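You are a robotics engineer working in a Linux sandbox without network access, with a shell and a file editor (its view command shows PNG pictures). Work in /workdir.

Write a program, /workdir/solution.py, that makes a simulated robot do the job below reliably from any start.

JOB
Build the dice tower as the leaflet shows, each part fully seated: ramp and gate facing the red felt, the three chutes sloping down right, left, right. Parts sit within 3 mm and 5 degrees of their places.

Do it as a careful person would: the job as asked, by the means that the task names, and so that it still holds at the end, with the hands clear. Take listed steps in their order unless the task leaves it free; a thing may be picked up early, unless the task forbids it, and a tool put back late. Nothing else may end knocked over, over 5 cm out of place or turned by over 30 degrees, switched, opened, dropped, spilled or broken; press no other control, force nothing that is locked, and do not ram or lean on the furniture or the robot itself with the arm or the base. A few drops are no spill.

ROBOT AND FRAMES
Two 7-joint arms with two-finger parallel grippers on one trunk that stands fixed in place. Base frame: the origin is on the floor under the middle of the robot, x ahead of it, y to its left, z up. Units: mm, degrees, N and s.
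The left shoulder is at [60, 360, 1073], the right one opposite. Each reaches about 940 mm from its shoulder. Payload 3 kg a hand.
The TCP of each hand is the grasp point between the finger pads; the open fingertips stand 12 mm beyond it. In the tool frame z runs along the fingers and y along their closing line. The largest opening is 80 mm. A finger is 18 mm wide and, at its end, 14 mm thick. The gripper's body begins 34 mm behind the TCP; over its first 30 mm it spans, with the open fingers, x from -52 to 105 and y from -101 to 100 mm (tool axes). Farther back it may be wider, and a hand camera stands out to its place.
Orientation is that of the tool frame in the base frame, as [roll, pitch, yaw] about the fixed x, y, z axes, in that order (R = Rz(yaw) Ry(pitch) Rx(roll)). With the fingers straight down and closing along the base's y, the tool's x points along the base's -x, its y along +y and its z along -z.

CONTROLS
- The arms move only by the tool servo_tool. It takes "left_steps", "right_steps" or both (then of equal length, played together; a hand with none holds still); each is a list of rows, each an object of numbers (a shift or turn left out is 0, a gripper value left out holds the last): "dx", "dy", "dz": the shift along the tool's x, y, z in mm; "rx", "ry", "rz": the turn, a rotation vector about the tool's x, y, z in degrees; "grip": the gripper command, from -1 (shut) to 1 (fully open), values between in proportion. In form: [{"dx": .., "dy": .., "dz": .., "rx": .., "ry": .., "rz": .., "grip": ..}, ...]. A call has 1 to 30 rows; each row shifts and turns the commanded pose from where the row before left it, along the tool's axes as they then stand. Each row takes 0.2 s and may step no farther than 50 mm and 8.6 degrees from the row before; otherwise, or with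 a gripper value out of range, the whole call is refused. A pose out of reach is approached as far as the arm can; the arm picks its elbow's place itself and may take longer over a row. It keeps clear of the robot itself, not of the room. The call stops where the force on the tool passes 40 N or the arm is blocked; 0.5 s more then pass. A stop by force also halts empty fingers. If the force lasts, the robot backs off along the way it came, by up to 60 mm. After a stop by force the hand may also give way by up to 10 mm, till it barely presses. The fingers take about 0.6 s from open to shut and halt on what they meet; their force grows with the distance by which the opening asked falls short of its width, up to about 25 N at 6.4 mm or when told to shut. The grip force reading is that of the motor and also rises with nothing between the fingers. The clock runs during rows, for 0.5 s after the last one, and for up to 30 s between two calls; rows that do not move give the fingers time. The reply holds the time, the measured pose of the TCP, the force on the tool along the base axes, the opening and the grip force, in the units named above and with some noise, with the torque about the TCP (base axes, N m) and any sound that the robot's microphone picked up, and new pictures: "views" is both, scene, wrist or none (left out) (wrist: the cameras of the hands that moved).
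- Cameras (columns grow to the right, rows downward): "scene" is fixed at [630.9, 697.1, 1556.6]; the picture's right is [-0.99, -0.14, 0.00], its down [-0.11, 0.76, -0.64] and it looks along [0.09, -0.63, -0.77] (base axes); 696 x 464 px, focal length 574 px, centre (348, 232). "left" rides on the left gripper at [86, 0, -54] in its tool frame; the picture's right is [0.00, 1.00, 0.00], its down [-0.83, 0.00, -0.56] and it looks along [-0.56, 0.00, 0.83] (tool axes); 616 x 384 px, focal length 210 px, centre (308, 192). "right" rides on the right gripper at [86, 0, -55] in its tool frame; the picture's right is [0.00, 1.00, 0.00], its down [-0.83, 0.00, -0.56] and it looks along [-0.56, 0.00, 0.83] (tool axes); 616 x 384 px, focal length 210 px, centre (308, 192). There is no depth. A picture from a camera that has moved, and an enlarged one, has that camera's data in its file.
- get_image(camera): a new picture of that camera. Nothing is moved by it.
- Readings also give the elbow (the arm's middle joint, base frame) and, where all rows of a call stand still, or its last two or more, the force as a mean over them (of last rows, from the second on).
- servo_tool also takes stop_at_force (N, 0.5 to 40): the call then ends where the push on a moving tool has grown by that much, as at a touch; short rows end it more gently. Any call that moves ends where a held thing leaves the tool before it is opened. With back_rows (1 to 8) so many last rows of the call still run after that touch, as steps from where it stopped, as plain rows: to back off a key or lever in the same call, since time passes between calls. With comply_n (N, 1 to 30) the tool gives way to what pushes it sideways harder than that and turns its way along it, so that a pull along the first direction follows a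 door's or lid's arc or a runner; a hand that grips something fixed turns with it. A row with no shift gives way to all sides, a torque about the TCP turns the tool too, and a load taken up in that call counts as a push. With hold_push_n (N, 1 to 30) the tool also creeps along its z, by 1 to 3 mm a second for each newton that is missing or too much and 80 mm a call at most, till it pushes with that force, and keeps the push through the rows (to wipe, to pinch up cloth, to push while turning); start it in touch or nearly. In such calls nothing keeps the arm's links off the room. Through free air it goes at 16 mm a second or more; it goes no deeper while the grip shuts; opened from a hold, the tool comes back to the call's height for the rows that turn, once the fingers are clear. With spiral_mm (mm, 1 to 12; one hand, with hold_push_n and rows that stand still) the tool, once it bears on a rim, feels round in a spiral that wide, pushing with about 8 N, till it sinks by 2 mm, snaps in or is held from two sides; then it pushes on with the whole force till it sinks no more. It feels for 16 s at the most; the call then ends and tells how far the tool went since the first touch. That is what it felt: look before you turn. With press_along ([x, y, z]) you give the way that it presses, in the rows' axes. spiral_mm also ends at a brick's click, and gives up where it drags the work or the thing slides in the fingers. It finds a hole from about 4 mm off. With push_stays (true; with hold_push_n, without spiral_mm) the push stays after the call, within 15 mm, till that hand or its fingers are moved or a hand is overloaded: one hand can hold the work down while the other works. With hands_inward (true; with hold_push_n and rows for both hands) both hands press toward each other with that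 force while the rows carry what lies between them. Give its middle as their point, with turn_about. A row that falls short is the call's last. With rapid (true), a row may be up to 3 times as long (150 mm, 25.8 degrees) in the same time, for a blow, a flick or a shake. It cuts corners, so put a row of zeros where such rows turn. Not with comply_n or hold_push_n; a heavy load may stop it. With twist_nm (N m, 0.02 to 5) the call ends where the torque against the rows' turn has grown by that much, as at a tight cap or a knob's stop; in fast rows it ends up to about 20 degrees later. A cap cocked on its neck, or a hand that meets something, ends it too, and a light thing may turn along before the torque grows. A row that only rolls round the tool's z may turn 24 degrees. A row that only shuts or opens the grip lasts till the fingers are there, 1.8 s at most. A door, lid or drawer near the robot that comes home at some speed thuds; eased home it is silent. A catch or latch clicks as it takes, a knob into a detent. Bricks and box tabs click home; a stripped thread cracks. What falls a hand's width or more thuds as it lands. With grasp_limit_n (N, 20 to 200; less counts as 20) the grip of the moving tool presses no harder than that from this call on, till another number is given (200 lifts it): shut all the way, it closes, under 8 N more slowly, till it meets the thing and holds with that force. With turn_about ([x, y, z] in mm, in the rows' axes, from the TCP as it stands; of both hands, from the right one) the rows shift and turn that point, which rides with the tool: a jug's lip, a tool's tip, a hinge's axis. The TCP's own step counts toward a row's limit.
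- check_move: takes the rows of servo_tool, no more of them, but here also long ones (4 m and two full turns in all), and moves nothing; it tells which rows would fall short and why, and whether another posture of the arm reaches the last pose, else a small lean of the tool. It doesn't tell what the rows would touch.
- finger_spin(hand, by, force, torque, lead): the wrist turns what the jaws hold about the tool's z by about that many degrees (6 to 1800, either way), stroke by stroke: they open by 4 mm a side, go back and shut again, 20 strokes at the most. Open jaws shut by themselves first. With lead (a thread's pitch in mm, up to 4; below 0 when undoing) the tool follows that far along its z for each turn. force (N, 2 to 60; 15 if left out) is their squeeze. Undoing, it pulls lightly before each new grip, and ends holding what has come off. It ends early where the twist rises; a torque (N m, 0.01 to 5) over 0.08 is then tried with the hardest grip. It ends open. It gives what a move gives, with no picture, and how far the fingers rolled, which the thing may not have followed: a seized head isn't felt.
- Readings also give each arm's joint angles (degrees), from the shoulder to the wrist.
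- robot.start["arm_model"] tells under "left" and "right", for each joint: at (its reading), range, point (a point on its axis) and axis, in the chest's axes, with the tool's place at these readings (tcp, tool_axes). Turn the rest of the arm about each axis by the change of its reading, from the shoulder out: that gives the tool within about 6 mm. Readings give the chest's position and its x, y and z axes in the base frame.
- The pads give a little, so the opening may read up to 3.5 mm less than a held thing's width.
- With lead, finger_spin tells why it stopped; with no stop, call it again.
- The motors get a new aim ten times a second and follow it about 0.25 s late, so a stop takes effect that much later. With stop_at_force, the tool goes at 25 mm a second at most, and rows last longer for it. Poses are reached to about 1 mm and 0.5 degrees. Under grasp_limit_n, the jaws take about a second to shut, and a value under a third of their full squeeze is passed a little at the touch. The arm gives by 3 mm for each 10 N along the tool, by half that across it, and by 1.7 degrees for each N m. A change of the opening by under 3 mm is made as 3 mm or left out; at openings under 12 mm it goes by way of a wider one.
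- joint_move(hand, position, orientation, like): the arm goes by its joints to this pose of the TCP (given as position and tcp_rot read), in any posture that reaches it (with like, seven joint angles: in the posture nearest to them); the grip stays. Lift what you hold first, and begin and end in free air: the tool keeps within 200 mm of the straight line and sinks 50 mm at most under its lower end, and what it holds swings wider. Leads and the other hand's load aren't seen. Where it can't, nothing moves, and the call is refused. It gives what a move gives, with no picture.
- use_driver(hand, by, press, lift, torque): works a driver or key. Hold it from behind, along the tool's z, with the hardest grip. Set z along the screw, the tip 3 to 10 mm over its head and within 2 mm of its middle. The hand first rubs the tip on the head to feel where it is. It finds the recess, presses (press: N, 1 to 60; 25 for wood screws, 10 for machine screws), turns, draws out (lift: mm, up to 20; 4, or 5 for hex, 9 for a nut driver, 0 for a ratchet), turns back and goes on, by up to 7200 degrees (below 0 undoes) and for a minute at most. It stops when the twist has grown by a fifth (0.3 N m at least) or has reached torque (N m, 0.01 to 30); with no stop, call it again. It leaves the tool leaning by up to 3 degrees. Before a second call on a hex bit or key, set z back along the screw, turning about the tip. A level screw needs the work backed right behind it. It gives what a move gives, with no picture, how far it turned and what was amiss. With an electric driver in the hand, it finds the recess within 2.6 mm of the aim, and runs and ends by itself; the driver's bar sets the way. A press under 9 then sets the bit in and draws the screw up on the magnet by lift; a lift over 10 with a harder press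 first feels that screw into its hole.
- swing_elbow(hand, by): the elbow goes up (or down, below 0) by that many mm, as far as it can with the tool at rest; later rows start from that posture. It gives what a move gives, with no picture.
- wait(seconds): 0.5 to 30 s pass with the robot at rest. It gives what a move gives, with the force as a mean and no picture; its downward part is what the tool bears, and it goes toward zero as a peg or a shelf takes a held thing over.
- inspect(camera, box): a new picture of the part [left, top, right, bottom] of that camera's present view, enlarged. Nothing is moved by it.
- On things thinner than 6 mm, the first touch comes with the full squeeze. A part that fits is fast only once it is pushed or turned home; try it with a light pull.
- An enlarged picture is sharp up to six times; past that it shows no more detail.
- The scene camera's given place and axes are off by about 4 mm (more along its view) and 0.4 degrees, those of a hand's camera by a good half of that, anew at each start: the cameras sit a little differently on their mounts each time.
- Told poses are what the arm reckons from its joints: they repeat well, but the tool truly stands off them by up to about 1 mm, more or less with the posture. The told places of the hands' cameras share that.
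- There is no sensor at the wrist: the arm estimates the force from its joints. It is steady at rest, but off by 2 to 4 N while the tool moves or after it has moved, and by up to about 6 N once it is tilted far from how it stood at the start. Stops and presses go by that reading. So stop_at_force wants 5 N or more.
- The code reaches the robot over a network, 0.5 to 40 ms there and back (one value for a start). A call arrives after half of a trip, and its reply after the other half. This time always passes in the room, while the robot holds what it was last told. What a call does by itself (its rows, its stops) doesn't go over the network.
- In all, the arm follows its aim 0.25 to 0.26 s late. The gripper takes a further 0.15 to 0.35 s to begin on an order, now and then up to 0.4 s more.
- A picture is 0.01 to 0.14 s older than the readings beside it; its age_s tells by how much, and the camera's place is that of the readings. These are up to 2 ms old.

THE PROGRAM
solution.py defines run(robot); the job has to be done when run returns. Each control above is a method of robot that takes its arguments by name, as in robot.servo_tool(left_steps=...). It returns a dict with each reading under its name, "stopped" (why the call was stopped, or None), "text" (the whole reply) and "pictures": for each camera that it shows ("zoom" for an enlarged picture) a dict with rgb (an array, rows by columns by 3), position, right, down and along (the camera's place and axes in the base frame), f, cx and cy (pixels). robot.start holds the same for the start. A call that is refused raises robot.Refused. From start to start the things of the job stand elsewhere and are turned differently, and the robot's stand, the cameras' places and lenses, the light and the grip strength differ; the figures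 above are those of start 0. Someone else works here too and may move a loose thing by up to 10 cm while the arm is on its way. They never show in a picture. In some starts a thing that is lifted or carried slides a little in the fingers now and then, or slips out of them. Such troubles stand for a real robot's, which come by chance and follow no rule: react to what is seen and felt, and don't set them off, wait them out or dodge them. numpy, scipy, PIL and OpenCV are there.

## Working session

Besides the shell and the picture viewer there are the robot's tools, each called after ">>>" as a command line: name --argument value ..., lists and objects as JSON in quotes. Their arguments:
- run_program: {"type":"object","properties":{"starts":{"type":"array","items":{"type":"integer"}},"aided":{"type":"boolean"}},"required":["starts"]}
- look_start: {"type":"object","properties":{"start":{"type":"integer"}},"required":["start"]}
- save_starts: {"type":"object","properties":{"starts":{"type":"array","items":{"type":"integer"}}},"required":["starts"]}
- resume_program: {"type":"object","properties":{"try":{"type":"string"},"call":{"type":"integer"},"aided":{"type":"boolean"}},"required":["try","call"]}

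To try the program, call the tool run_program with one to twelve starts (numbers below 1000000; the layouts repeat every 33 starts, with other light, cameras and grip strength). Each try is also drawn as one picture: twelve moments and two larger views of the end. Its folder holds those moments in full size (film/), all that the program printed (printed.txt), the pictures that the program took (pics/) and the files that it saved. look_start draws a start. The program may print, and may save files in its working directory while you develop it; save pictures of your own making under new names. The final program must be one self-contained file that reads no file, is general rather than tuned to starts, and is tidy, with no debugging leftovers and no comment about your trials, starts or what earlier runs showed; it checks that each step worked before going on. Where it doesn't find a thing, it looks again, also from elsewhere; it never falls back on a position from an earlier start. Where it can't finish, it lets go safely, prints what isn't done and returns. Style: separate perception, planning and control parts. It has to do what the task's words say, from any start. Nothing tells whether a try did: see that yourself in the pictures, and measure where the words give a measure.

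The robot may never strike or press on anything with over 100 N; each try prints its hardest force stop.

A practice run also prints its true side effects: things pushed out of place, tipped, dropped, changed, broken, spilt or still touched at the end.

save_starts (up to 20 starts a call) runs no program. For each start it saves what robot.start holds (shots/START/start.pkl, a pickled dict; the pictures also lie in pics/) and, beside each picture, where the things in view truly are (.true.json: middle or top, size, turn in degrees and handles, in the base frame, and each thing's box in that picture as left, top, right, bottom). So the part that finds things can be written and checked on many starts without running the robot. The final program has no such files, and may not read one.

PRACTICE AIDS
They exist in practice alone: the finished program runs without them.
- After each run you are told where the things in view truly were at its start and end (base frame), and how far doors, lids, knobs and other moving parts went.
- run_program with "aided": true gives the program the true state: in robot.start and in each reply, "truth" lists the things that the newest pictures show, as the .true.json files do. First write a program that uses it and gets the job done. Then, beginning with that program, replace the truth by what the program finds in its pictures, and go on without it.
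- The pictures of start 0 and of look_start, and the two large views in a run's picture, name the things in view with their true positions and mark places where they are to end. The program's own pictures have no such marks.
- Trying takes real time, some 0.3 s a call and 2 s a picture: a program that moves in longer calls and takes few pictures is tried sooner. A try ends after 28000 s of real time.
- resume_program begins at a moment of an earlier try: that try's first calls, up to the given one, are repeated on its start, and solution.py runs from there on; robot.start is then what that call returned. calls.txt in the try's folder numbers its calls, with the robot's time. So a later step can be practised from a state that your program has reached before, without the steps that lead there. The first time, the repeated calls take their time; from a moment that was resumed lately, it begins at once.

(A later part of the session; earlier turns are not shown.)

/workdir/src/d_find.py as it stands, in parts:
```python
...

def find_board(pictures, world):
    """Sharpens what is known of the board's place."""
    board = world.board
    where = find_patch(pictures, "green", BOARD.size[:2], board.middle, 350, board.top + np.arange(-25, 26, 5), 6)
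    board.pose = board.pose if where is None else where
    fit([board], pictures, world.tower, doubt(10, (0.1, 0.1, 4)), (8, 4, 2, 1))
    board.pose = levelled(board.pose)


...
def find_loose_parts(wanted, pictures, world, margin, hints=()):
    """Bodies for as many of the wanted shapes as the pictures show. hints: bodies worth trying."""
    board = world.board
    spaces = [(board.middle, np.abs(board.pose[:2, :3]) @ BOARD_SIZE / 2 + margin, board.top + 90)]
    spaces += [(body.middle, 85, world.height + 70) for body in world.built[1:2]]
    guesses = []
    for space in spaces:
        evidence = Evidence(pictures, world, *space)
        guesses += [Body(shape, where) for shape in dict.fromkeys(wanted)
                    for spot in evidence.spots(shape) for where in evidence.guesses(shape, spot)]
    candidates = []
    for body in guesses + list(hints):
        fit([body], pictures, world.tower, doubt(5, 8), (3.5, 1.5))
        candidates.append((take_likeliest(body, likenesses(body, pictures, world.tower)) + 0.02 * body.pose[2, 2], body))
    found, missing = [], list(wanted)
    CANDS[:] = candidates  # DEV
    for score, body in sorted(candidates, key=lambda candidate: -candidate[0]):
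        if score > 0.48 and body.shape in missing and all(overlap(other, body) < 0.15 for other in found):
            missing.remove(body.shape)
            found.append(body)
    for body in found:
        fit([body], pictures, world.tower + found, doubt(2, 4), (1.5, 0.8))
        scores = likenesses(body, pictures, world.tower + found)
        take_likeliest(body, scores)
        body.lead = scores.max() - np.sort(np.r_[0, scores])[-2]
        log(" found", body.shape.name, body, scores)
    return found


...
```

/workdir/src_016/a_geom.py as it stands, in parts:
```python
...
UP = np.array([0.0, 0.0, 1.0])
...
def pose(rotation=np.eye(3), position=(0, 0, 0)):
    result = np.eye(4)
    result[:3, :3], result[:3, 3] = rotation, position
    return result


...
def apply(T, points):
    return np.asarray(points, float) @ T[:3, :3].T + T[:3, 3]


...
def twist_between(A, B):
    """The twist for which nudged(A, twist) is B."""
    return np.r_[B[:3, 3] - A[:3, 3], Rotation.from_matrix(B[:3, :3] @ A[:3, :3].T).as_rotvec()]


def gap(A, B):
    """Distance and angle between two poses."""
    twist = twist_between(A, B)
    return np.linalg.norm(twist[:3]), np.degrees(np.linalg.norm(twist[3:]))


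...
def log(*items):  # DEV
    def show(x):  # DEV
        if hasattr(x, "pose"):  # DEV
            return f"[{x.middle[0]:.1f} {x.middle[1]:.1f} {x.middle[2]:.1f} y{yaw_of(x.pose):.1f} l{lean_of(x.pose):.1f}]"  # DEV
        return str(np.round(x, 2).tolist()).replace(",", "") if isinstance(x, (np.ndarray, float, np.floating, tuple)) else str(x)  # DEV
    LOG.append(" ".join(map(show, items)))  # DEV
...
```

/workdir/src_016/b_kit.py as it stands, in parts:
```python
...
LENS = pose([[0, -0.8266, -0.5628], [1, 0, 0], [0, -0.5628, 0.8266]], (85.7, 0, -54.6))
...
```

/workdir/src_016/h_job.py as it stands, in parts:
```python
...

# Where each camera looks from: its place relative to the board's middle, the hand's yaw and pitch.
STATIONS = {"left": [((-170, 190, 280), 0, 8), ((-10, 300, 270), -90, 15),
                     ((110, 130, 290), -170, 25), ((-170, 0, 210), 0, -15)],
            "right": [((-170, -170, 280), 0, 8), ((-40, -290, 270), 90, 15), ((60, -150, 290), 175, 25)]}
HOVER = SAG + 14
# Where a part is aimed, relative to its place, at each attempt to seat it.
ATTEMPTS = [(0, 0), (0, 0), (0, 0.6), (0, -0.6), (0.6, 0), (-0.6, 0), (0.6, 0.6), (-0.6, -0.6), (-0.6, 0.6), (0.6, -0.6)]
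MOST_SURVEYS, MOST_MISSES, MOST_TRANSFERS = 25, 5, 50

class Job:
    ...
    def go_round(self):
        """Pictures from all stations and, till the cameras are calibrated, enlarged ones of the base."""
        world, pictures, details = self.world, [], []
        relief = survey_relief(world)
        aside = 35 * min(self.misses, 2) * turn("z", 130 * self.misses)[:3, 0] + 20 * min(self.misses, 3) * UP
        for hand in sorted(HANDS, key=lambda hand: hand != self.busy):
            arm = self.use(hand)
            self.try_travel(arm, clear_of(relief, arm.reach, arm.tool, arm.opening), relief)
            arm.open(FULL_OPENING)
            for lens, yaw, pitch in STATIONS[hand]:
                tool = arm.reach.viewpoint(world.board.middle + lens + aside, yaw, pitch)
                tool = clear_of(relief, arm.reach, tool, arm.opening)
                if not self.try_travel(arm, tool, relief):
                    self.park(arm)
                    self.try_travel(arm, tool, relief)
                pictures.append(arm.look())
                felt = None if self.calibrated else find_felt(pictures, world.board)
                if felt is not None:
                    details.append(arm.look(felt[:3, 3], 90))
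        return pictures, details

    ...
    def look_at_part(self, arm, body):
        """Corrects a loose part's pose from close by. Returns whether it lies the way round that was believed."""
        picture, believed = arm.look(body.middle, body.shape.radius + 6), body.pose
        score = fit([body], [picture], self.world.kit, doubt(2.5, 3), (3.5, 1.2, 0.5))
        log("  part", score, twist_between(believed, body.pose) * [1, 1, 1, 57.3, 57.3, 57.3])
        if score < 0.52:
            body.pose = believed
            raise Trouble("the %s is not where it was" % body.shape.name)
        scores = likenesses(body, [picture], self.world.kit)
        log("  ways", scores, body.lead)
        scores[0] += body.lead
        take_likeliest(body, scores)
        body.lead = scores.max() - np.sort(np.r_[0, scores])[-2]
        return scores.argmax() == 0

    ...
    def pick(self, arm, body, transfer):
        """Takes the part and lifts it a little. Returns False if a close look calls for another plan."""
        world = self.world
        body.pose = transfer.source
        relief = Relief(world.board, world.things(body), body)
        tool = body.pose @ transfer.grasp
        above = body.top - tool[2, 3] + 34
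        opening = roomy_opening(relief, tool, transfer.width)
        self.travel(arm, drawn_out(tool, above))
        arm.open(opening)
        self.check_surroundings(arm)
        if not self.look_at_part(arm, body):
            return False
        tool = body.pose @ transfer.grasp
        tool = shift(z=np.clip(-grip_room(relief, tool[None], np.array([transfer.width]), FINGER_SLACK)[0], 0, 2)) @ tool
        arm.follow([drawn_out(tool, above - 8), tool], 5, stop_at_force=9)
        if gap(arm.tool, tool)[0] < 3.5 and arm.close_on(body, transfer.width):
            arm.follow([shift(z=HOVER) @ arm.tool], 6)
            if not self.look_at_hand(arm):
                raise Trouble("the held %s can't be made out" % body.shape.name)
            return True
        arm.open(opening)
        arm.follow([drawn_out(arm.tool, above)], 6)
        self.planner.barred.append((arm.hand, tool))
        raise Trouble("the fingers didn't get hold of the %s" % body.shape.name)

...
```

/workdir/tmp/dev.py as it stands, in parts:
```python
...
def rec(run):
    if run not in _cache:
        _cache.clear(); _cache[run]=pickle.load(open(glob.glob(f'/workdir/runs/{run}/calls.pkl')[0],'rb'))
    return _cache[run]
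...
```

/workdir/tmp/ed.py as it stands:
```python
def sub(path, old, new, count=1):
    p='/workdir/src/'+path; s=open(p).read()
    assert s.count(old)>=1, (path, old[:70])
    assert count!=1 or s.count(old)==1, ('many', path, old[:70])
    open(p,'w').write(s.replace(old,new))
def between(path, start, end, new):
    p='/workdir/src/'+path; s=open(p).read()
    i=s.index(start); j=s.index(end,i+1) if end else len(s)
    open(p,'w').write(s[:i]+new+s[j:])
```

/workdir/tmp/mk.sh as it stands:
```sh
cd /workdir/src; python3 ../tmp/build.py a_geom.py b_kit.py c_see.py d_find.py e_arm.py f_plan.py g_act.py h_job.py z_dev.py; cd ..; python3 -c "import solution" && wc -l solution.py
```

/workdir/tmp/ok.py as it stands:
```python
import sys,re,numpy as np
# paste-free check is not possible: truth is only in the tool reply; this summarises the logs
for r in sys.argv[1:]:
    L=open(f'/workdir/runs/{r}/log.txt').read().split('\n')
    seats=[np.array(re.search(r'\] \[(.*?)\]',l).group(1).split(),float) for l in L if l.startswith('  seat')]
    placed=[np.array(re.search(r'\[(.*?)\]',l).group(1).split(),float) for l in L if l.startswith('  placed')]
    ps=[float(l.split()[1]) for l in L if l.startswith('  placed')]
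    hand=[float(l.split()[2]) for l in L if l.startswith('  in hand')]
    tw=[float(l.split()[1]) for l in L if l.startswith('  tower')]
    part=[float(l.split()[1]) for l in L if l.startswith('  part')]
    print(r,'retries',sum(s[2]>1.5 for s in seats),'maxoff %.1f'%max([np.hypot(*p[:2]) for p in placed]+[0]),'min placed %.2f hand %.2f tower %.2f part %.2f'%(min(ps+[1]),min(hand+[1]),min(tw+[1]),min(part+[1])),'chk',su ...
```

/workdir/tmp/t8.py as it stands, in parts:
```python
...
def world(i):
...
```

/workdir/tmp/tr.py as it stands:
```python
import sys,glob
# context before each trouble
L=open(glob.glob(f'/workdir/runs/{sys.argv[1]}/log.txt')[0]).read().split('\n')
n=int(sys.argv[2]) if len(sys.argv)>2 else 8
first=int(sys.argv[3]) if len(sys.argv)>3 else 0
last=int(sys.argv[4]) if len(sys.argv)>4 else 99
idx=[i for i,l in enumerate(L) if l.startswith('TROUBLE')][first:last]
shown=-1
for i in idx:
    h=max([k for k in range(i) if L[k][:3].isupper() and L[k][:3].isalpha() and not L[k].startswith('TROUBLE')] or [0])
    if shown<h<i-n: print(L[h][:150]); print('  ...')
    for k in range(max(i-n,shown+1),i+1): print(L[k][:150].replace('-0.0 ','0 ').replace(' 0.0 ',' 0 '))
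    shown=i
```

```bash
cd /workdir/tmp; cat > v7.py <<'EOF'
from dev import *
def tool(r,h): return pose(Rotation.from_euler('xyz',r[h+'_tcp_rot'],degrees=True).as_matrix(),r[h+'_position'])
for run in sys.argv[1:]:
    st,calls,snaps=rec(run)
    cmd={h:tool(st,h) for h in ('left','right')}; n=0; E=[]; prev={}
    for i,(name,k,r) in enumerate(calls):
        if name=='servo_tool':
            h='left' if 'left_steps' in k else 'right'; c0=cmd[h]
            for row in k[h+'_steps']:
                g=lambda *a:[row.get(x,0) for x in a]
                cmd[h]=cmd[h]@pose(Rotation.from_rotvec(g('rx','ry','rz'),degrees=True).as_matrix(),g('dx','dy','dz'))
            e=twist_between(cmd[h],tool(r,h))*[1,1,1,57.3,57.3,57.3]
            if 40<i<95 and run==sys.argv[1]: print(i,h[0],len(k[h+'_steps']),k.get('stop_at_force',''),(cmd[h][:3,3]-c0[:3,3]).round(),e.round(2),(r['stopped'] or '')[:20])
            E.append(e)
            if r['stopped']: cmd[h]=tool(r,h)
        elif name in('joint_move','swing_elbow'): cmd[k['hand']]=tool(r,k['hand'])
    print(run,np.median(np.abs(E),0).round(2),np.percentile(np.abs(E),95,axis=0).round(2))
EOF
python3 v7.py 016_start45 016_start46 016_start53
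```

```text
44 l 16  [ 152. -251. -267.] [-0.36 -0.2  -0.22 -0.32 -0.16  0.09] 
45 l 1  [0. 0. 0.] [ 0.14 -0.2  -0.02 -0.32 -0.16  0.09] 
48 l 12 9 [ -2.  -1. -42.] [ 0.1  -0.45 -0.08 -0.35  0.05 -0.13] 
49 l 1  [0. 0. 0.] [-0.2  -0.65 -0.08 -0.11 -0.29 -0.18] 
50 l 8  [ 0. -0. 34.] [ 0.42  0.01  0.42 -0.11 -0.29 -0.18] 
53 l 28  [ 91. -55.  54.] [-0.01 -0.16  0.42 -0.26 -0.07  0.36] 
54 l 27  [105. -64. -45.] [ 0.09 -0.24  1.24 -0.04  0.09  0.22] 
56 l 12 9 [ -0.   0. -30.] [0.15 0.19 0.9  0.19 0.09 0.09] 
58 l 10 8 [  0.  -1. -10.] [ 0.18  0.18  1.92 -0.27 -0.12 -0.12] 
59 l 1  [0. 0. 0.] [ 0.08  0.38  0.52 -0.27 -0.02 -0.12] 
60 l 10  [-0.  0. 43.] [-0.31  0.36  0.32 -0.27 -0.12 -0.12] 
64 l 28  [-348.  370.  264.] [-1.1 -2.2  1.2  0.5 -0.  -0.1] 
68 r 27  [ 439.  314. -240.] [-0.43  0.79 -1.57 -0.17  0.28  0.05] 
69 r 1  [0. 0. 0.] [-0.23  0.19 -1.17 -0.17  0.28  0.05] 
72 r 13 9 [ -3.   3. -45.] [-0.45 -0.17 -0.69  0.    0.32 -0.04] 
73 r 1  [0. 0. 0.] [-0.45 -0.17 -0.69  0.    0.32 -0.04] 
74 r 8  [-0.  0. 34.] [-0.46  0.43 -1.19  0.    0.32 -0.04] 
77 r 29  [-160.   68.   33.] [-0.28 -0.24 -0.84  0.14  0.05  0.15] 
78 r 29  [-87.  37. -35.] [-0.34 -0.38 -0.89  0.11  0.12  0.39] 
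80 r 12 9 [ -0.   1. -29.] [-0.12 -0.05 -0.62 -0.04 -0.17  0.31] 
81 r 6 7 [-0. -0. -6.] [ 0.19  0.41  1.96 -0.28 -0.08  0.2 ] 
82 r 1  [0. 0. 0.] [-0.01  0.41  1.96 -0.28 -0.18  0.23] 
83 r 10  [ 0. -0. 43.] [-0.18 -0.47 -0.54 -0.28 -0.18  0.23] 
86 r 17  [-188. -423.  244.] [ 0.17 -0.71 -0.41  0.02  0.02 -0.17] 
90 l 18  [ 190. -470. -239.] [-0.63  0.06 -0.94  0.31 -0.1   0.22] 
91 l 1  [0. 0. 0.] [-0.53  0.26 -0.94  0.31 -0.2   0.31] 
94 l 14 9 [ -2.  -1. -48.] [-0.66  0.17 -0.23  0.31 -0.06  0.09] 
016_start45 [0.43 0.29 0.52 0.1  0.14 0.13] [1.35 0.99 1.96 0.32 0.43 0.39]
016_start46 [0.56 0.3  0.42 0.09 0.15 0.15] [1.58 0.99 1.66 0.27 0.34 0.38]
016_start53 [0.48 0.41 0.57 0.13 0.1  0.12] [1.56 1.39 2.25 0.33 0.31 0.42]
```

```bash
cd /workdir/tmp; python3 - <<'EOF'
from dev import *
for run in ('016_start45','016_start52'):
    st,calls,snaps=rec(run); D=[]
    for i in snaps:
        name,k,r=calls[i]; h=k['camera']
        if h=='scene': continue
        d=list(r['pictures'].values())[0]
        D.append(np.array(d['position'])-apply(snaps[i]['arms'][h]['tool'],LENS[:3,3]))
    D=np.array(D); print(sorted(k for k in r), sorted(d)); print(D.mean(0).round(2),D.std(0).round(2),np.abs(D).max(0).round(1),d['position'],d['right'])
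    print(np.sort(np.linalg.norm(D,axis=1))[-12:].round(1))
EOF
```

```text
['pictures', 'stopped', 'taken', 'text'] ['age_s', 'along', 'cx', 'cy', 'down', 'f', 'position', 'rgb', 'right']
[-0.57 -0.1  -0.14] [0.48 0.25 0.41] [1.2 0.5 0.8] [ 782.4  -83.4 1104. ] [-8.700e-02 -9.962e-01 -5.000e-04]
[1.1 1.1 1.1 1.1 1.1 1.2 1.2 1.2 1.2 1.2 1.2 1.2]
['pictures', 'stopped', 'taken', 'text'] ['age_s', 'along', 'cx', 'cy', 'down', 'f', 'position', 'rgb', 'right']
[-0.39  0.09 -0.07] [0.54 0.14 0.45] [1.2 0.5 0.8] [ 794.7  -77.9 1101.2] [-0.0921 -0.9958  0.0041]
[1.1 1.1 1.1 1.1 1.1 1.1 1.1 1.1 1.3 1.3 1.3 1.4]
```

```bash
cd /workdir/tmp; cat > e5.py <<'EOF'
from ed import *
sub('d_find.py', 'if score > 0.48 and body.shape', 'if score > 0.42 and body.shape')
sub('h_job.py', 'if score < 0.52:', 'if score < 0.44:')
sub('h_job.py', '''            find_board(pictures, world)
            world.leaflet =''', '''            find_board(pictures, world)
            world.board.pose[2, 3] = base.pose[2, 3] - 0.5
            world.leaflet =''')
sub('h_job.py', 'FINGER_SLACK)[0], 0, 2))', 'FINGER_SLACK)[0], 0, 5))')
sub('h_job.py', 'if gap(arm.tool, tool)[0] < 3.5 and', 'if gap(arm.tool, tool)[0] < 5.5 and')
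between('h_job.py', '# Where each camera looks from', 'HOVER =', '''# Where each camera looks from: its place relative to the board's middle, the hand's yaw and pitch.
STATIONS = {"left": [((-170, 190, 280), 0, 8), ((-10, 300, 270), -90, 15),
                     ((110, 130, 290), -170, 25), ((-170, 0, 210), 0, -15)],
            "right": [((-170, -170, 280), 0, 8), ((-40, -290, 270), 90, 15), ((60, -150, 290), 175, 25)]}
# Where else it looks from when something hasn't been found.
SEARCH_STATIONS = {"left": [((-260, 330, 260), -30, 8), ((60, 340, 260), -140, 20), ((-130, 110, 270), -120, 20)],
                   "right": [((-130, -60, 270), 130, 20), ((20, -340, 260), 130, 20), ((-260, -310, 260), 30, 8)]}
''')
sub('h_job.py', 'for lens, yaw, pitch in STATIONS[hand]:', 'for lens, yaw, pitch in STATIONS[hand] + SEARCH_STATIONS[hand] * (self.misses > 0):')
sub('h_job.py', "aside = 35 * min(self.misses, 2) * turn", "aside = 25 * min(self.misses, 2) * turn")
sub('h_job.py', "+ 20 * min(self.misses, 3) * UP", "+ 10 * min(self.misses, 3) * UP")
EOF
python3 e5.py && bash mk.sh
```

```text
1978 solution.py
```

>>> run_program --starts '[54,55,57,59,60,61,62,63,65]'

```text
start 54: the program ran to its end; ended at 505 s after 321 calls; force stops 0; side effects: none; picture: runs/017_start54/film.png
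truly, at the start (base frame, mm): dice tower base middle [721.0, 79.0, 760.0], turned -85.0 degrees; dice ramp middle [542.0, 208.0, 763.0], turned -16.0 degrees; gatehouse middle [700.0, -137.0, 777.0], turned -43.0 degrees; dice chute middle [714.0, 189.0, 761.0], turned -90.0 degrees; tower storey middle [588.0, 20.0, 767.0], turned -168.0 degrees; dice chute middle [799.0, -137.0, 761.0], turned 146.0 degrees; tower storey middle [871.0, 299.0, 766.0], turned 73.0 degrees; dice chute middle [605.0, -120.0, 761.0], turned -175.0 degrees; tower crown middle [734.0, -35.0, 762.0], turned -80.0 degrees; dice fence middle [691.0, 278.0, 763.0], turned -123.0 degrees; dice tower work board middle [724.0, 79.0, 744.0], turned -85.0 degrees
truly, at the end (base frame, mm): dice tower base middle [722.0, 79.0, 760.0], turned -85.0 degrees; dice ramp middle [770.0, 83.0, 770.0], turned -85.0 degrees; gatehouse middle [770.0, 83.0, 782.0], turned -85.0 degrees; dice chute middle [770.0, 84.0, 913.0], turned -84.0 degrees; tower storey middle [769.0, 84.0, 841.0], turned 5.0 degrees; dice chute middle [769.0, 84.0, 865.0], turned 95.0 degrees; tower storey middle [769.0, 84.0, 889.0], turned -175.0 degrees; dice chute middle [769.0, 83.0, 817.0], turned -85.0 degrees; tower crown middle [770.0, 84.0, 932.0], turned -174.0 degrees; dice fence middle [650.0, 73.0, 768.0], turned -85.0 degrees
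Looking again: the held storey can't be made out

start 55: the program ran to its end; ended at 560 s after 400 calls; force stops 0; side effects: none; picture: runs/017_start55/film.png
truly, at the start (base frame, mm): dice tower base middle [712.0, 80.0, 760.0], turned -90.0 degrees; dice ramp middle [597.0, 199.0, 765.0], turned 9.0 degrees; gatehouse middle [760.0, -215.0, 774.0], turned -24.0 degrees; dice chute middle [684.0, 208.0, 761.0], turned -179.0 degrees; tower storey middle [842.0, 286.0, 767.0], turned -10.0 degrees; dice chute middle [715.0, -130.0, 761.0], turned -86.0 degrees; tower storey middle [719.0, 316.0, 767.0], turned 115.0 degrees; dice chute middle [567.0, -11.0, 761.0], turned -34.0 degrees; tower crown middle [690.0, -19.0, 762.0], turned 22.0 degrees; dice fence middle [641.0, 340.0, 763.0], turned -26.0 degrees; dice tower work board middle [715.0, 80.0, 744.0], turned -90.0 degrees
truly, at the end (base frame, mm): dice tower base middle [713.0, 80.0, 760.0], turned -90.0 degrees; dice ramp middle [761.0, 79.0, 770.0], turned -90.0 degrees; gatehouse middle [760.0, 79.0, 782.0], turned -90.0 degrees; dice chute middle [761.0, 79.0, 817.0], turned -90.0 degrees; tower storey middle [760.0, 79.0, 889.0], turned 0.0 degrees; dice chute middle [760.0, 79.0, 913.0], turned -90.0 degrees; tower storey middle [761.0, 79.0, 841.0], turned -180.0 degrees; dice chute middle [760.0, 79.0, 865.0], turned 90.0 degrees; tower crown middle [760.0, 79.0, 932.0], turned -90.0 degrees; dice fence middle [640.0, 80.0, 768.0], turned -91.0 degrees
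Looking again: a part slipped out of the fingers

start 57: the program ran to its end; ended at 489 s after 305 calls; force stops 0; side effects: none; picture: runs/017_start57/film.png
truly, at the start (base frame, mm): dice tower base middle [739.0, 81.0, 760.0], turned -91.0 degrees; dice ramp middle [570.0, 166.0, 763.0], turned 49.0 degrees; gatehouse middle [839.0, -35.0, 777.0], turned -97.0 degrees; dice chute middle [719.0, 198.0, 761.0], turned -179.0 degrees; tower storey middle [642.0, 325.0, 767.0], turned 127.0 degrees; dice chute middle [739.0, -174.0, 761.0], turned -177.0 degrees; tower storey middle [848.0, 305.0, 767.0], turned 154.0 degrees; dice chute middle [607.0, -67.0, 761.0], turned -177.0 degrees; tower crown middle [729.0, -47.0, 762.0], turned -5.0 degrees; dice fence middle [735.0, 286.0, 763.0], turned 22.0 degrees; dice tower work board middle [742.0, 81.0, 744.0], turned -91.0 degrees
truly, at the end (base frame, mm): dice tower base middle [739.0, 81.0, 760.0], turned -90.0 degrees; dice ramp middle [786.0, 81.0, 770.0], turned -90.0 degrees; gatehouse middle [786.0, 81.0, 782.0], turned -91.0 degrees; dice chute middle [786.0, 81.0, 817.0], turned -90.0 degrees; tower storey middle [786.0, 81.0, 889.0], turned 0.0 degrees; dice chute middle [786.0, 81.0, 913.0], turned -90.0 degrees; tower storey middle [786.0, 81.0, 841.0], turned 180.0 degrees; dice chute middle [786.0, 81.0, 865.0], turned 90.0 degrees; tower crown middle [786.0, 81.0, 932.0], turned -91.0 degrees; dice fence middle [666.0, 82.0, 768.0], turned 90.0 degrees
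Looking again: no ramp in sight and in reach

start 59: the program ran to its end; ended at 597 s after 371 calls; force stops 0; side effects: none; picture: runs/017_start59/film.png
truly, at the start (base frame, mm): dice tower base middle [712.0, 130.0, 760.0], turned -90.0 degrees; dice ramp middle [645.0, 318.0, 765.0], turned -27.0 degrees; gatehouse middle [816.0, -123.0, 777.0], turned -107.0 degrees; dice chute middle [743.0, 358.0, 761.0], turned 142.0 degrees; tower storey middle [843.0, 361.0, 767.0], turned -65.0 degrees; dice chute middle [708.0, -72.0, 761.0], turned -83.0 degrees; tower storey middle [560.0, 129.0, 767.0], turned -57.0 degrees; dice chute middle [628.0, 9.0, 761.0], turned -77.0 degrees; tower crown middle [715.0, 15.0, 762.0], turned -85.0 degrees; dice fence middle [542.0, 275.0, 761.0], turned -177.0 degrees; dice tower work board middle [715.0, 130.0, 744.0], turned -90.0 degrees
truly, at the end (base frame, mm): dice tower base middle [712.0, 129.0, 760.0], turned -90.0 degrees; dice ramp middle [759.0, 129.0, 770.0], turned -90.0 degrees; gatehouse middle [759.0, 129.0, 782.0], turned -90.0 degrees; dice chute middle [759.0, 129.0, 817.0], turned -90.0 degrees; tower storey middle [759.0, 129.0, 841.0], turned 180.0 degrees; dice chute middle [759.0, 129.0, 913.0], turned -90.0 degrees; tower storey middle [759.0, 129.0, 889.0], turned 180.0 degrees; dice chute middle [759.0, 129.0, 865.0], turned 90.0 degrees; tower crown middle [759.0, 128.0, 932.0], turned -90.0 degrees; dice fence middle [638.0, 130.0, 768.0], turned 90.0 degrees
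Looking again: a part slipped out of the fingers
Looking again: a part slipped out of the fingers

start 60: the program ran to its end; ended at 434 s after 291 calls; force stops 0; side effects: none; picture: runs/017_start60/film.png
truly, at the start (base frame, mm): dice tower base middle [709.0, 91.0, 760.0], turned -93.0 degrees; dice ramp middle [546.0, 257.0, 762.0], turned -24.0 degrees; gatehouse middle [825.0, -142.0, 777.0], turned -156.0 degrees; dice chute middle [700.0, 186.0, 761.0], turned -58.0 degrees; tower storey middle [581.0, 157.0, 767.0], turned -169.0 degrees; dice chute middle [723.0, -142.0, 761.0], turned 17.0 degrees; tower storey middle [874.0, 303.0, 767.0], turned -123.0 degrees; dice chute middle [618.0, -52.0, 761.0], turned 4.0 degrees; tower crown middle [707.0, -24.0, 762.0], turned -88.0 degrees; dice fence middle [608.0, 363.0, 763.0], turned 137.0 degrees; dice tower work board middle [712.0, 90.0, 744.0], turned -93.0 degrees
truly, at the end (base frame, mm): dice tower base middle [709.0, 91.0, 760.0], turned -93.0 degrees; dice ramp middle [756.0, 88.0, 770.0], turned -93.0 degrees; gatehouse middle [756.0, 88.0, 782.0], turned -93.0 degrees; dice chute middle [756.0, 87.0, 913.0], turned -93.0 degrees; tower storey middle [756.0, 88.0, 841.0], turned -93.0 degrees; dice chute middle [756.0, 88.0, 865.0], turned 87.0 degrees; tower storey middle [756.0, 88.0, 889.0], turned 177.0 degrees; dice chute middle [756.0, 88.0, 817.0], turned -93.0 degrees; tower crown middle [756.0, 87.0, 932.0], turned -93.0 degrees; dice fence middle [636.0, 94.0, 768.0], turned 87.0 degrees

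start 61: the program ran to its end; ended at 383 s after 258 calls; force stops 0; side effects: none; picture: runs/017_start61/film.png
truly, at the start (base frame, mm): dice tower base middle [697.0, 78.0, 760.0], turned -89.0 degrees; dice ramp middle [581.0, 230.0, 765.0], turned 56.0 degrees; gatehouse middle [759.0, -126.0, 777.0], turned -78.0 degrees; dice chute middle [697.0, 188.0, 761.0], turned -94.0 degrees; tower storey middle [795.0, 191.0, 767.0], turned -82.0 degrees; dice chute middle [665.0, -167.0, 761.0], turned 128.0 degrees; tower storey middle [710.0, 299.0, 767.0], turned 170.0 degrees; dice chute middle [588.0, -30.0, 761.0], turned -166.0 degrees; tower crown middle [702.0, -36.0, 762.0], turned -84.0 degrees; dice fence middle [576.0, 304.0, 763.0], turned -39.0 degrees; dice tower work board middle [700.0, 78.0, 744.0], turned -89.0 degrees
truly, at the end (base frame, mm): dice tower base middle [697.0, 78.0, 760.0], turned -89.0 degrees; dice ramp middle [745.0, 79.0, 770.0], turned -88.0 degrees; gatehouse middle [745.0, 80.0, 782.0], turned -88.0 degrees; dice chute middle [745.0, 81.0, 913.0], turned -88.0 degrees; tower storey middle [745.0, 81.0, 889.0], turned -178.0 degrees; dice chute middle [745.0, 80.0, 865.0], turned 92.0 degrees; tower storey middle [745.0, 80.0, 841.0], turned -178.0 degrees; dice chute middle [745.0, 80.0, 817.0], turned -88.0 degrees; tower crown middle [745.0, 81.0, 932.0], turned 2.0 degrees; dice fence middle [625.0, 77.0, 768.0], turned -89.0 degrees

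start 62: the program ran to its end; ended at 592 s after 370 calls; force stops 0; side effects: none; picture: runs/017_start62/film.png
truly, at the start (base frame, mm): dice tower base middle [675.0, 73.0, 760.0], turned -87.0 degrees; dice ramp middle [594.0, 237.0, 765.0], turned -79.0 degrees; gatehouse middle [669.0, -120.0, 777.0], turned 100.0 degrees; dice chute middle [680.0, 230.0, 761.0], turned -52.0 degrees; tower storey middle [814.0, 190.0, 767.0], turned -83.0 degrees; dice chute middle [778.0, -146.0, 761.0], turned -96.0 degrees; tower storey middle [675.0, 364.0, 765.0], turned -4.0 degrees; dice chute middle [567.0, -77.0, 761.0], turned -76.0 degrees; tower crown middle [697.0, -212.0, 759.0], turned -101.0 degrees; dice fence middle [858.0, 322.0, 763.0], turned -131.0 degrees; dice tower work board middle [715.0, 81.0, 744.0], turned -90.0 degrees
truly, at the end (base frame, mm): dice tower base middle [677.0, 73.0, 760.0], turned -87.0 degrees; dice ramp middle [724.0, 75.0, 770.0], turned -87.0 degrees; gatehouse middle [724.0, 75.0, 782.0], turned -87.0 degrees; dice chute middle [724.0, 75.0, 865.0], turned 93.0 degrees; tower storey middle [724.0, 75.0, 841.0], turned -177.0 degrees; dice chute middle [724.0, 75.0, 913.0], turned -87.0 degrees; tower storey middle [724.0, 75.0, 889.0], turned 3.0 degrees; dice chute middle [724.0, 75.0, 817.0], turned -87.0 degrees; tower crown middle [724.0, 75.0, 932.0], turned 3.0 degrees; dice fence middle [604.0, 69.0, 768.0], turned -87.0 degrees
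Looking again: a part slipped out of the fingers

start 63: the program ran to its end; ended at 429 s after 283 calls; force stops 0; side effects: none; picture: runs/017_start63/film.png
truly, at the start (base frame, mm): dice tower base middle [716.0, 141.0, 760.0], turned -89.0 degrees; dice ramp middle [572.0, 207.0, 765.0], turned 161.0 degrees; gatehouse middle [818.0, 28.0, 777.0], turned -95.0 degrees; dice chute middle [716.0, 251.0, 761.0], turned -94.0 degrees; tower storey middle [678.0, 336.0, 767.0], turned 161.0 degrees; dice chute middle [783.0, -69.0, 761.0], turned 61.0 degrees; tower storey middle [548.0, 336.0, 766.0], turned -84.0 degrees; dice chute middle [599.0, -53.0, 761.0], turned 76.0 degrees; tower crown middle [700.0, -219.0, 753.0], turned 58.0 degrees; dice fence middle [565.0, 89.0, 763.0], turned -64.0 degrees; dice tower work board middle [718.0, 141.0, 744.0], turned -89.0 degrees
truly, at the end (base frame, mm): dice tower base middle [716.0, 141.0, 760.0], turned -89.0 degrees; dice ramp middle [763.0, 142.0, 770.0], turned -89.0 degrees; gatehouse middle [763.0, 142.0, 782.0], turned -89.0 degrees; dice chute middle [763.0, 142.0, 817.0], turned -89.0 degrees; tower storey middle [763.0, 142.0, 841.0], turned 91.0 degrees; dice chute middle [763.0, 142.0, 913.0], turned -89.0 degrees; tower storey middle [763.0, 142.0, 889.0], turned 1.0 degrees; dice chute middle [763.0, 142.0, 865.0], turned 91.0 degrees; tower crown middle [763.0, 142.0, 932.0], turned -89.0 degrees; dice fence middle [642.0, 140.0, 768.0], turned 91.0 degrees

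start 65: the program ran to its end; ended at 712 s after 597 calls; force stops 0; side effects: none; picture: runs/017_start65/film.png
truly, at the start (base frame, mm): dice tower base middle [731.0, 72.0, 760.0], turned -88.0 degrees; dice ramp middle [663.0, 156.0, 765.0], turned 135.0 degrees; gatehouse middle [776.0, -233.0, 773.0], turned 65.0 degrees; dice chute middle [761.0, 182.0, 761.0], turned -93.0 degrees; tower storey middle [859.0, 185.0, 767.0], turned -81.0 degrees; dice chute middle [772.0, -138.0, 761.0], turned -84.0 degrees; tower storey middle [719.0, 336.0, 767.0], turned 25.0 degrees; dice chute middle [678.0, -25.0, 761.0], turned 43.0 degrees; tower crown middle [769.0, -43.0, 762.0], turned -83.0 degrees; dice fence middle [644.0, 303.0, 763.0], turned -38.0 degrees; dice tower work board middle [765.0, 72.0, 744.0], turned -88.0 degrees
truly, at the end (base frame, mm): dice tower base middle [731.0, 72.0, 760.0], turned -88.0 degrees; dice ramp middle [778.0, 74.0, 770.0], turned -88.0 degrees; gatehouse middle [779.0, 74.0, 782.0], turned -88.0 degrees; dice chute middle [779.0, 74.0, 817.0], turned -88.0 degrees; tower storey middle [779.0, 74.0, 841.0], turned -178.0 degrees; dice chute middle [778.0, 73.0, 913.0], turned -88.0 degrees; tower storey middle [779.0, 73.0, 889.0], turned -88.0 degrees; dice chute middle [779.0, 73.0, 865.0], turned 92.0 degrees; tower crown middle [779.0, 73.0, 932.0], turned -178.0 degrees; dice fence middle [658.0, 69.0, 768.0], turned -88.0 degrees
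```

```bash
cd /workdir/tmp; python3 ok.py $(ls ../runs | grep ^017); cat > sm.sh <<'EOF'
grep -E "^[A-Z]{3}|check_move|  seat|^stock|SOUND" ../runs/$1/log.txt | grep -v "seat \[0 0\] \[[-0-9.]* [-0-9.]* -\?0\.[0-9]*\]" | cut -c1-${2:-125}
EOF
for r in 65 55; do echo == $r; bash sm.sh 017_start$r; done; echo == 57; sed -n '28,45p' ../runs/017_start57/log.txt | grep -v move | cut -c1-150;  bash sm.sh 017_start57 | head -6;  python3 tr.py 017_start54 9
```

```text
017_start54 retries 1 maxoff 0.7 min placed 0.60 hand 0.37 tower 0.57 part 0.66 chk 0 ref 0 aside 0 cpu 65
017_start55 retries 1 maxoff 0.7 min placed 0.52 hand 0.54 tower 0.55 part 0.54 chk 0 ref 0 aside 0 cpu 75
017_start57 retries 0 maxoff 1.2 min placed 0.59 hand 0.61 tower 0.45 part 0.67 chk 0 ref 0 aside 0 cpu 80
017_start59 retries 2 maxoff 0.5 min placed 0.63 hand 0.56 tower 0.55 part 0.56 chk 0 ref 0 aside 0 cpu 84
017_start60 retries 1 maxoff 0.7 min placed 0.63 hand 0.57 tower 0.53 part 0.65 chk 0 ref 0 aside 1 cpu 45
017_start61 retries 0 maxoff 1.3 min placed 0.65 hand 0.62 tower 0.56 part 0.72 chk 0 ref 0 aside 0 cpu 40
017_start62 retries 8 maxoff 0.7 min placed 0.64 hand 0.58 tower 0.60 part 0.72 chk 0 ref 0 aside 0 cpu 61
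017_start63 retries 0 maxoff 0.9 min placed 0.74 hand 0.59 tower 0.52 part 0.73 chk 0 ref 0 aside 1 cpu 49
017_start65 retries 0 maxoff 1.0 min placed 0.74 hand 0.64 tower 0.63 part 0.59 chk 0 ref 0 aside 4 cpu 79
== 65
stock 0 9 [731.5 72.1 761.6 y-87.5 l0.1]
RAMP ramp [663.2 155.9 766.4 y134.4 l0.6] left final [0.0 11.39 23.45] lean 9 10 yaw 44 -178
GATEHOUSE gatehouse [775.7 -232.5 774.2 y64.8 l8.5] right final [0.0 -1.2 45.29] lean 25 20 yaw -24 -178
GATEHOUSE gatehouse [775.8 -233.2 773.1 y154.9 l8.0] right final [0.0 -1.2 45.29] lean 13 20 yaw 65 -178
GATEHOUSE gatehouse [776.1 -233.3 773.3 y-25.2 l8.0] right final [0.0 -1.75 45.03] lean 37 30 yaw -116 -178
GATEHOUSE gatehouse [775.8 -232.7 773.3 y64.8 l8.1] right final [0.0 -1.2 45.29] lean 25 20 yaw -24 -178
GATEHOUSE gatehouse [775.9 -233.3 773.0 y154.8 l8.0] right final [0.0 -1.2 45.29] lean 13 20 yaw 65 -178
GATEHOUSE gatehouse [776.4 -233.2 773.5 y-25.2 l8.1] right final [0.0 -1.75 45.03] lean 37 30 yaw -116 -178
GATEHOUSE gatehouse [776.1 -232.8 773.6 y64.8 l8.0] right final [0.0 -1.2 45.29] lean 25 20 yaw -24 -178
GATEHOUSE gatehouse [775.9 -233.4 773.1 y154.8 l7.9] right final [0.0 -1.2 45.29] lean 13 20 yaw 65 -178
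GATEHOUSE gatehouse [776.4 -233.5 773.3 y-25.2 l8.0] right final [0.0 -1.75 45.03] lean 37 30 yaw -116 -178
GATEHOUSE gatehouse [775.9 -232.9 773.4 y64.8 l8.1] right final [0.0 -1.2 45.29] lean 25 20 yaw -24 -178
GATEHOUSE gatehouse [776.1 -233.3 772.9 y-115.2 l7.9] right aside [-0.61 0.0 45.45] lean 5 10 yaw 65 60
GATEHOUSE gatehouse [776.2 -233.3 773.2 y-25.2 l8.0] right final [0.0 -1.75 45.03] lean 37 30 yaw -116 -178
GATEHOUSE gatehouse [776.3 -232.6 773.2 y64.8 l8.1] right final [0.0 -1.2 45.29] lean 25 20 yaw -24 -178
GATEHOUSE gatehouse [775.9 -233.2 773.2 y154.8 l8.0] right final [0.0 -1.2 45.29] lean 13 20 yaw 65 -178
GATEHOUSE gatehouse [776.1 -232.9 773.4 y-25.1 l8.0] right final [0.0 -1.75 45.03] lean 37 30 yaw -116 -178
GATEHOUSE gatehouse [776.1 -232.5 773.2 y64.8 l8.1] right final [0.0 -1.2 45.29] lean 25 20 yaw -24 -178
GATEHOUSE gatehouse [775.9 -233.1 773.2 y154.8 l8.0] right final [0.0 -1.2 45.29] lean 13 20 yaw 65 -178
GATEHOUSE gatehouse [776.1 -233.1 773.5 y-25.1 l8.1] right final [0.0 -1.75 45.03] lean 37 30 yaw -116 -178
GATEHOUSE gatehouse [776.3 -232.7 773.4 y64.9 l8.0] right final [0.0 -1.2 45.29] lean 25 20 yaw -24 -178
GATEHOUSE gatehouse [775.8 -233.1 773.1 y154.9 l8.0] right final [0.0 -1.2 45.29] lean 13 20 yaw 65 -178
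GATEHOUSE gatehouse [776.1 -233.4 773.2 y-25.1 l8.1] right final [0.0 -1.75 45.03] lean 37 30 yaw -116 -178
GATEHOUSE gatehouse [776.0 -232.6 773.6 y64.8 l8.0] right final [0.0 -1.2 45.29] lean 25 20 yaw -24 -178
GATEHOUSE gatehouse [776.1 -233.2 773.2 y154.9 l7.9] right final [0.0 -1.2 45.29] lean 13 20 yaw 65 -178
GATEHOUSE gatehouse [775.9 -233.1 773.5 y-25.2 l8.1] right final [0.0 -1.75 45.03] lean 37 30 yaw -116 -178
GATEHOUSE gatehouse [776.0 -232.6 773.3 y64.8 l8.1] right final [0.0 -1.2 45.29] lean 25 20 yaw -24 -178
GATEHOUSE gatehouse [776.0 -233.0 772.9 y154.8 l7.9] right final [0.0 -1.2 45.29] lean 13 20 yaw 65 -178
GATEHOUSE gatehouse [776.4 -233.3 773.3 y-25.1 l8.0] right final [0.0 -1.75 45.03] lean 37 30 yaw -116 -178
GATEHOUSE gatehouse [776.1 -232.4 773.3 y64.8 l8.1] right final [0.0 -1.2 45.29] lean 25 20 yaw -24 -178
GATEHOUSE gatehouse [775.7 -233.1 772.9 y-115.2 l8.0] right aside [-0.61 0.0 45.45] lean 5 10 yaw 65 60
GATEHOUSE gatehouse [776.3 -233.2 773.2 y-25.1 l8.0] right final [0.0 -1.75 45.03] lean 37 30 yaw -116 -178
GATEHOUSE gatehouse [775.9 -232.8 773.3 y64.8 l8.1] right final [0.0 -1.2 45.29] lean 25 20 yaw -24 -178
GATEHOUSE gatehouse [775.9 -233.1 773.2 y-115.2 l7.9] right aside [-0.61 0.0 45.45] lean 5 10 yaw 65 60
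GATEHOUSE gatehouse [776.1 -233.5 773.2 y-25.1 l8.0] right final [0.0 -1.75 45.03] lean 37 30 yaw -116 -178
GATEHOUSE gatehouse [776.2 -232.8 773.4 y64.8 l8.0] right final [0.0 -1.2 45.29] lean 25 20 yaw -24 -178
GATEHOUSE gatehouse [775.8 -232.8 773.1 y154.9 l8.0] right final [0.0 -1.2 45.29] lean 13 20 yaw 65 -178
GATEHOUSE gatehouse [776.1 -233.1 773.3 y-25.2 l8.1] right final [0.0 -1.75 45.03] lean 37 30 yaw -116 -178
GATEHOUSE gatehouse [776.0 -232.8 773.3 y64.9 l8.1] right final [0.0 -1.2 45.29] lean 25 20 yaw -24 -178
GATEHOUSE gatehouse [775.9 -233.1 773.0 y154.8 l8.0] right final [0.0 -1.2 45.29] lean 13 20 yaw 65 -178
GATEHOUSE gatehouse [776.2 -233.2 773.3 y-25.1 l8.1] right final [0.0 -1.75 45.03] lean 37 30 yaw -116 -178
GATEHOUSE gatehouse [776.0 -232.8 773.3 y64.8 l8.1] right final [0.0 -1.2 45.29] lean 25 20 yaw -24 -178
GATEHOUSE gatehouse [775.8 -233.3 773.2 y154.8 l7.9] right final [0.0 -1.2 45.29] lean 13 20 yaw 65 -178
GATEHOUSE gatehouse [776.3 -233.1 773.2 y-25.1 l8.0] right final [0.0 -1.75 45.03] lean 37 30 yaw -116 -178
GATEHOUSE gatehouse [776.0 -232.8 773.5 y64.8 l8.1] right final [0.0 -1.2 45.29] lean 25 20 yaw -24 -178
GATEHOUSE gatehouse [776.0 -233.1 773.1 y154.9 l8.0] right final [0.0 -1.2 45.29] lean 13 20 yaw 65 -178
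GATEHOUSE gatehouse [776.1 -233.1 773.3 y-25.2 l8.0] right final [0.0 -1.75 45.03] lean 37 30 yaw -116 -178
GATEHOUSE gatehouse [776.1 -232.6 773.3 y64.9 l8.1] right final [0.0 -1.2 45.29] lean 25 20 yaw -24 -178
GATEHOUSE gatehouse [775.8 -233.3 772.9 y154.8 l8.0] right final [0.0 -1.2 45.29] lean 13 20 yaw 65 -178
GATEHOUSE gatehouse [776.4 -233.3 773.4 y-25.2 l8.1] right final [0.0 -1.75 45.03] lean 37 30 yaw -116 -178
GATEHOUSE gatehouse [776.0 -232.8 773.3 y64.8 l8.1] right final [0.0 -1.2 45.29] lean 25 20 yaw -24 -178
GATEHOUSE gatehouse [775.9 -233.2 772.9 y-115.2 l7.9] right aside [-0.61 0.0 45.45] lean 4 10 yaw 65 60
GATEHOUSE gatehouse [660.9 -151.0 777.4 y59.6 l0.2] right final [0.0 -1.75 45.03] lean 30 30 yaw -30 -178
FIRST CHUTE chute [761.4 182.3 762.0 y-93.2 l0.1] left final [0.0 0.0 16.5] lean 0 0 yaw -93 -88
FIRST STOREY storey [859.1 185.3 768.0 y98.8 l0.7] left final [-1.2 0.0 21.29] lean 19 20 yaw 9 -88
SECOND CHUTE chute [678.0 -24.4 762.0 y42.5 l0.8] left final [1.2 0.0 19.29] lean 19 20 yaw 42 92
SECOND STOREY storey [719.8 336.0 767.7 y115.3 l0.5] left final [0.0 -0.61 21.45] lean 10 10 yaw -65 -178
THIRD CHUTE chute [771.6 -137.2 761.9 y-84.1 l0.7] right final [2.25 0.0 18.68] lean 41 40 yaw -84 -88
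CROWN crown [768.5 -42.5 763.0 y6.8 l0.1] right final [0.0 -1.75 19.03] lean 30 30 yaw -83 -178
FENCE fence [644.8 303.5 764.3 y-37.6 l0.2] left final [0.0 0.46 33.47] lean 7 8 yaw 52 2
stock 9 0 [731.3 72.4 761.3 y-87.8 l0.3]
== 55
stock 0 9 [712.6 78.8 759.3 y-90.0 l0.2]
RAMP ramp [597.2 198.2 763.8 y9.2 l1.4] left final [0.0 11.39 23.45] lean 9 10 yaw -81 -180
GATEHOUSE gatehouse [759.9 -214.6 773.9 y-24.2 l10.3] right final [0.0 -1.2 45.29] lean 30 20 yaw 65 0
GATEHOUSE gatehouse [760.8 -213.5 773.0 y65.5 l9.7] right final [0.0 -1.2 45.29] lean 26 20 yaw -23 180
GATEHOUSE gatehouse [760.1 -214.3 772.2 y155.6 l10.1] right final [0.0 -1.2 45.29] lean 12 20 yaw 66 180
GATEHOUSE gatehouse [760.2 -214.8 772.5 y-24.5 l9.8] right final [0.0 -1.2 45.29] lean 29 20 yaw 65 0
GATEHOUSE gatehouse [760.6 -213.7 772.5 y-114.4 l9.6] right final [1.75 0.0 45.03] lean 39 30 yaw -116 -90
GATEHOUSE gatehouse [760.4 -214.1 772.8 y65.6 l10.0] right final [0.0 -1.2 45.29] lean 26 20 yaw -23 180
GATEHOUSE gatehouse [760.0 -214.6 772.3 y155.6 l10.0] right final [0.0 -1.2 45.29] lean 12 20 yaw 66 180
GATEHOUSE gatehouse [760.3 -214.6 772.4 y-24.4 l9.8] right final [0.0 -1.2 45.29] lean 29 20 yaw 65 0
GATEHOUSE gatehouse [760.5 -213.5 772.8 y-114.5 l9.7] right final [1.75 0.0 45.03] lean 39 30 yaw -116 -90
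GATEHOUSE gatehouse [760.4 -214.0 772.6 y65.5 l10.1] right final [0.0 -1.2 45.29] lean 26 20 yaw -23 180
GATEHOUSE gatehouse [760.0 -214.8 772.3 y-24.4 l10.1] right final [0.0 -1.2 45.29] lean 29 20 yaw 65 0
GATEHOUSE gatehouse [760.7 -213.4 772.8 y-114.4 l9.6] right final [1.75 0.0 45.03] lean 39 30 yaw -116 -90
GATEHOUSE gatehouse [760.4 -214.1 772.5 y65.6 l10.0] right final [0.0 -1.2 45.29] lean 26 20 yaw -23 180
GATEHOUSE gatehouse [760.0 -214.5 772.2 y155.6 l10.0] right final [0.0 -1.2 45.29] lean 12 20 yaw 66 180
GATEHOUSE gatehouse [759.8 -214.7 772.3 y-24.4 l9.7] right final [0.0 -1.2 45.29] lean 29 20 yaw 65 0
FIRST CHUTE chute [684.3 207.0 759.5 y-179.4 l0.6] left final [0.0 0.0 16.5] lean 1 0 yaw -89 0
FIRST STOREY storey [719.3 315.0 765.0 y-155.1 l0.7] left final [0.0 0.0 21.5] lean 1 0 yaw -155 -90
SECOND CHUTE chute [567.2 -11.8 759.6 y-33.5 l1.0] left final [0.0 0.0 16.5] lean 1 0 yaw -124 0
SECOND STOREY storey [842.2 285.0 765.1 y169.7 l0.5] left final [-0.61 0.0 21.45] lean 10 10 yaw -10 -91
TROUBLE a part slipped out of the fingers
stock 5 4 [713.1 78.7 759.3 y-90.1 l0.2]
SECOND STOREY storey [841.5 285.4 765.1 y169.0 l0.6] left final [0.0 -0.61 21.45] lean 10 10 yaw -11 0
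THIRD CHUTE chute [715.0 -130.5 760.2 y-85.6 l0.5] left final [0.0 -1.2 16.29] lean 20 20 yaw -176 179
CROWN crown [690.0 -19.7 761.0 y21.5 l0.2] left final [0.0 0.0 16.5] lean 0 0 yaw 21 -90
FENCE fence [641.5 339.2 761.4 y153.7 l0.5] left final [0.0 0.46 33.47] lean 7 8 yaw 64 0
  seat [0 0] [0.12 0.02 2.13] -0.04 0.1
stock 9 0 [713.1 78.7 759.0 y-90.1 l0.1]
== 57
    #38 inspect
 base [0.29 0.58]
calibrated 0.73 [739.6 81.6 759.4 y-90.4 l0.1] [742.0 81.4 747.9 y89.6 l0.0] [1072.8 101.3 879.1 y0.0 l36.0] [-1.29 -2.0 1.04] [-2.75 -0.01 -3.65]
 found crown [729.9 -46.4 760.9 y-5.1 l0.1] [0.81]
 found fence [734.6 286.6 762.4 y-158.1 l0.3] [0.79 0.67]
 found chute [607.8 -67.5 760.2 y-176.7 l0.0] [0.76 0.66 0.59 0.66]
 found chute [719.0 197.5 760.1 y-178.6 l0.7] [0.75 0.65 0.6 0.65]
 found chute [739.9 -173.7 759.6 y-177.2 l0.9] [0.74 0.66 0.61 0.66]
 found gatehouse [839.1 -34.1 776.0 y-96.3 l0.8] [0.73 0.67 0.68 0.65]
 found ramp [569.9 168.5 748.5 y-160.9 l150.4] [0.7]
 found storey [847.9 305.7 765.2 y154.8 l1.6] [0.65]
 found storey [641.9 325.3 765.8 y127.4 l0.9] [0.64]
stock 0 9 [739.6 81.6 759.4 y-90.4 l0.1]
TROUBLE no ramp in sight and in reach
    #43 get_image
stock 0 9 [739.6 81.6 759.4 y-90.4 l0.1]
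TROUBLE no ramp in sight and in reach
stock 0 9 [739.8 81.8 759.1 y-90.4 l0.0]
RAMP ramp [570.3 166.1 761.8 y49.0 l13.5] left final [0.0 10.8 23.29] lean 12 20 yaw -40 180
GATEHOUSE gatehouse [839.3 -34.0 776.1 y-96.4 l0.5] right final [0.0 -1.75 45.03] lean 30 30 yaw 173 180
FIRST CHUTE chute [719.0 197.9 760.0 y-178.6 l0.7] left final [0.0 -0.61 16.45] lean 10 10 yaw -89 0
SECOND STOREY storey [870.4 299.2 765.6 y71.6 l15.2] left final [-1.75 0.0 21.03] lean 17 30 yaw -17 -85
  ...
  ways [0.79] 0.6
   move l 15 [-0.28 -0.3 0.57 -0.03 -0.02 -0.07]  [2.5 -0.3 0.5] 75.6 [-5 67 12 63 -2 36 -17]
   shut 55.6 25.9 
   move l 8 [0.1 -0.4 0.1 0 0.0 0.0]  [2.4 -1.4 -0.9] 55.6 [-5 63 12 66 -2 37 -16]
    #161 inspect
  in hand 0.57 0.82 29 [-0.2 -0.13 0.08 -0.01 -0.49 0.03]
   move l 24 [0.93 1.09 0.31 -0.19 0.22 0.2]  [-0.5 -0.3 -2.8] 55.6 [-13 49 40 83 -1 46 -71]
    #164 inspect
  in hand 0.37 0.36 29 [8.62 0.26 -12.98 0.09 35.17 -0.01]
TROUBLE the held storey can't be made out
```

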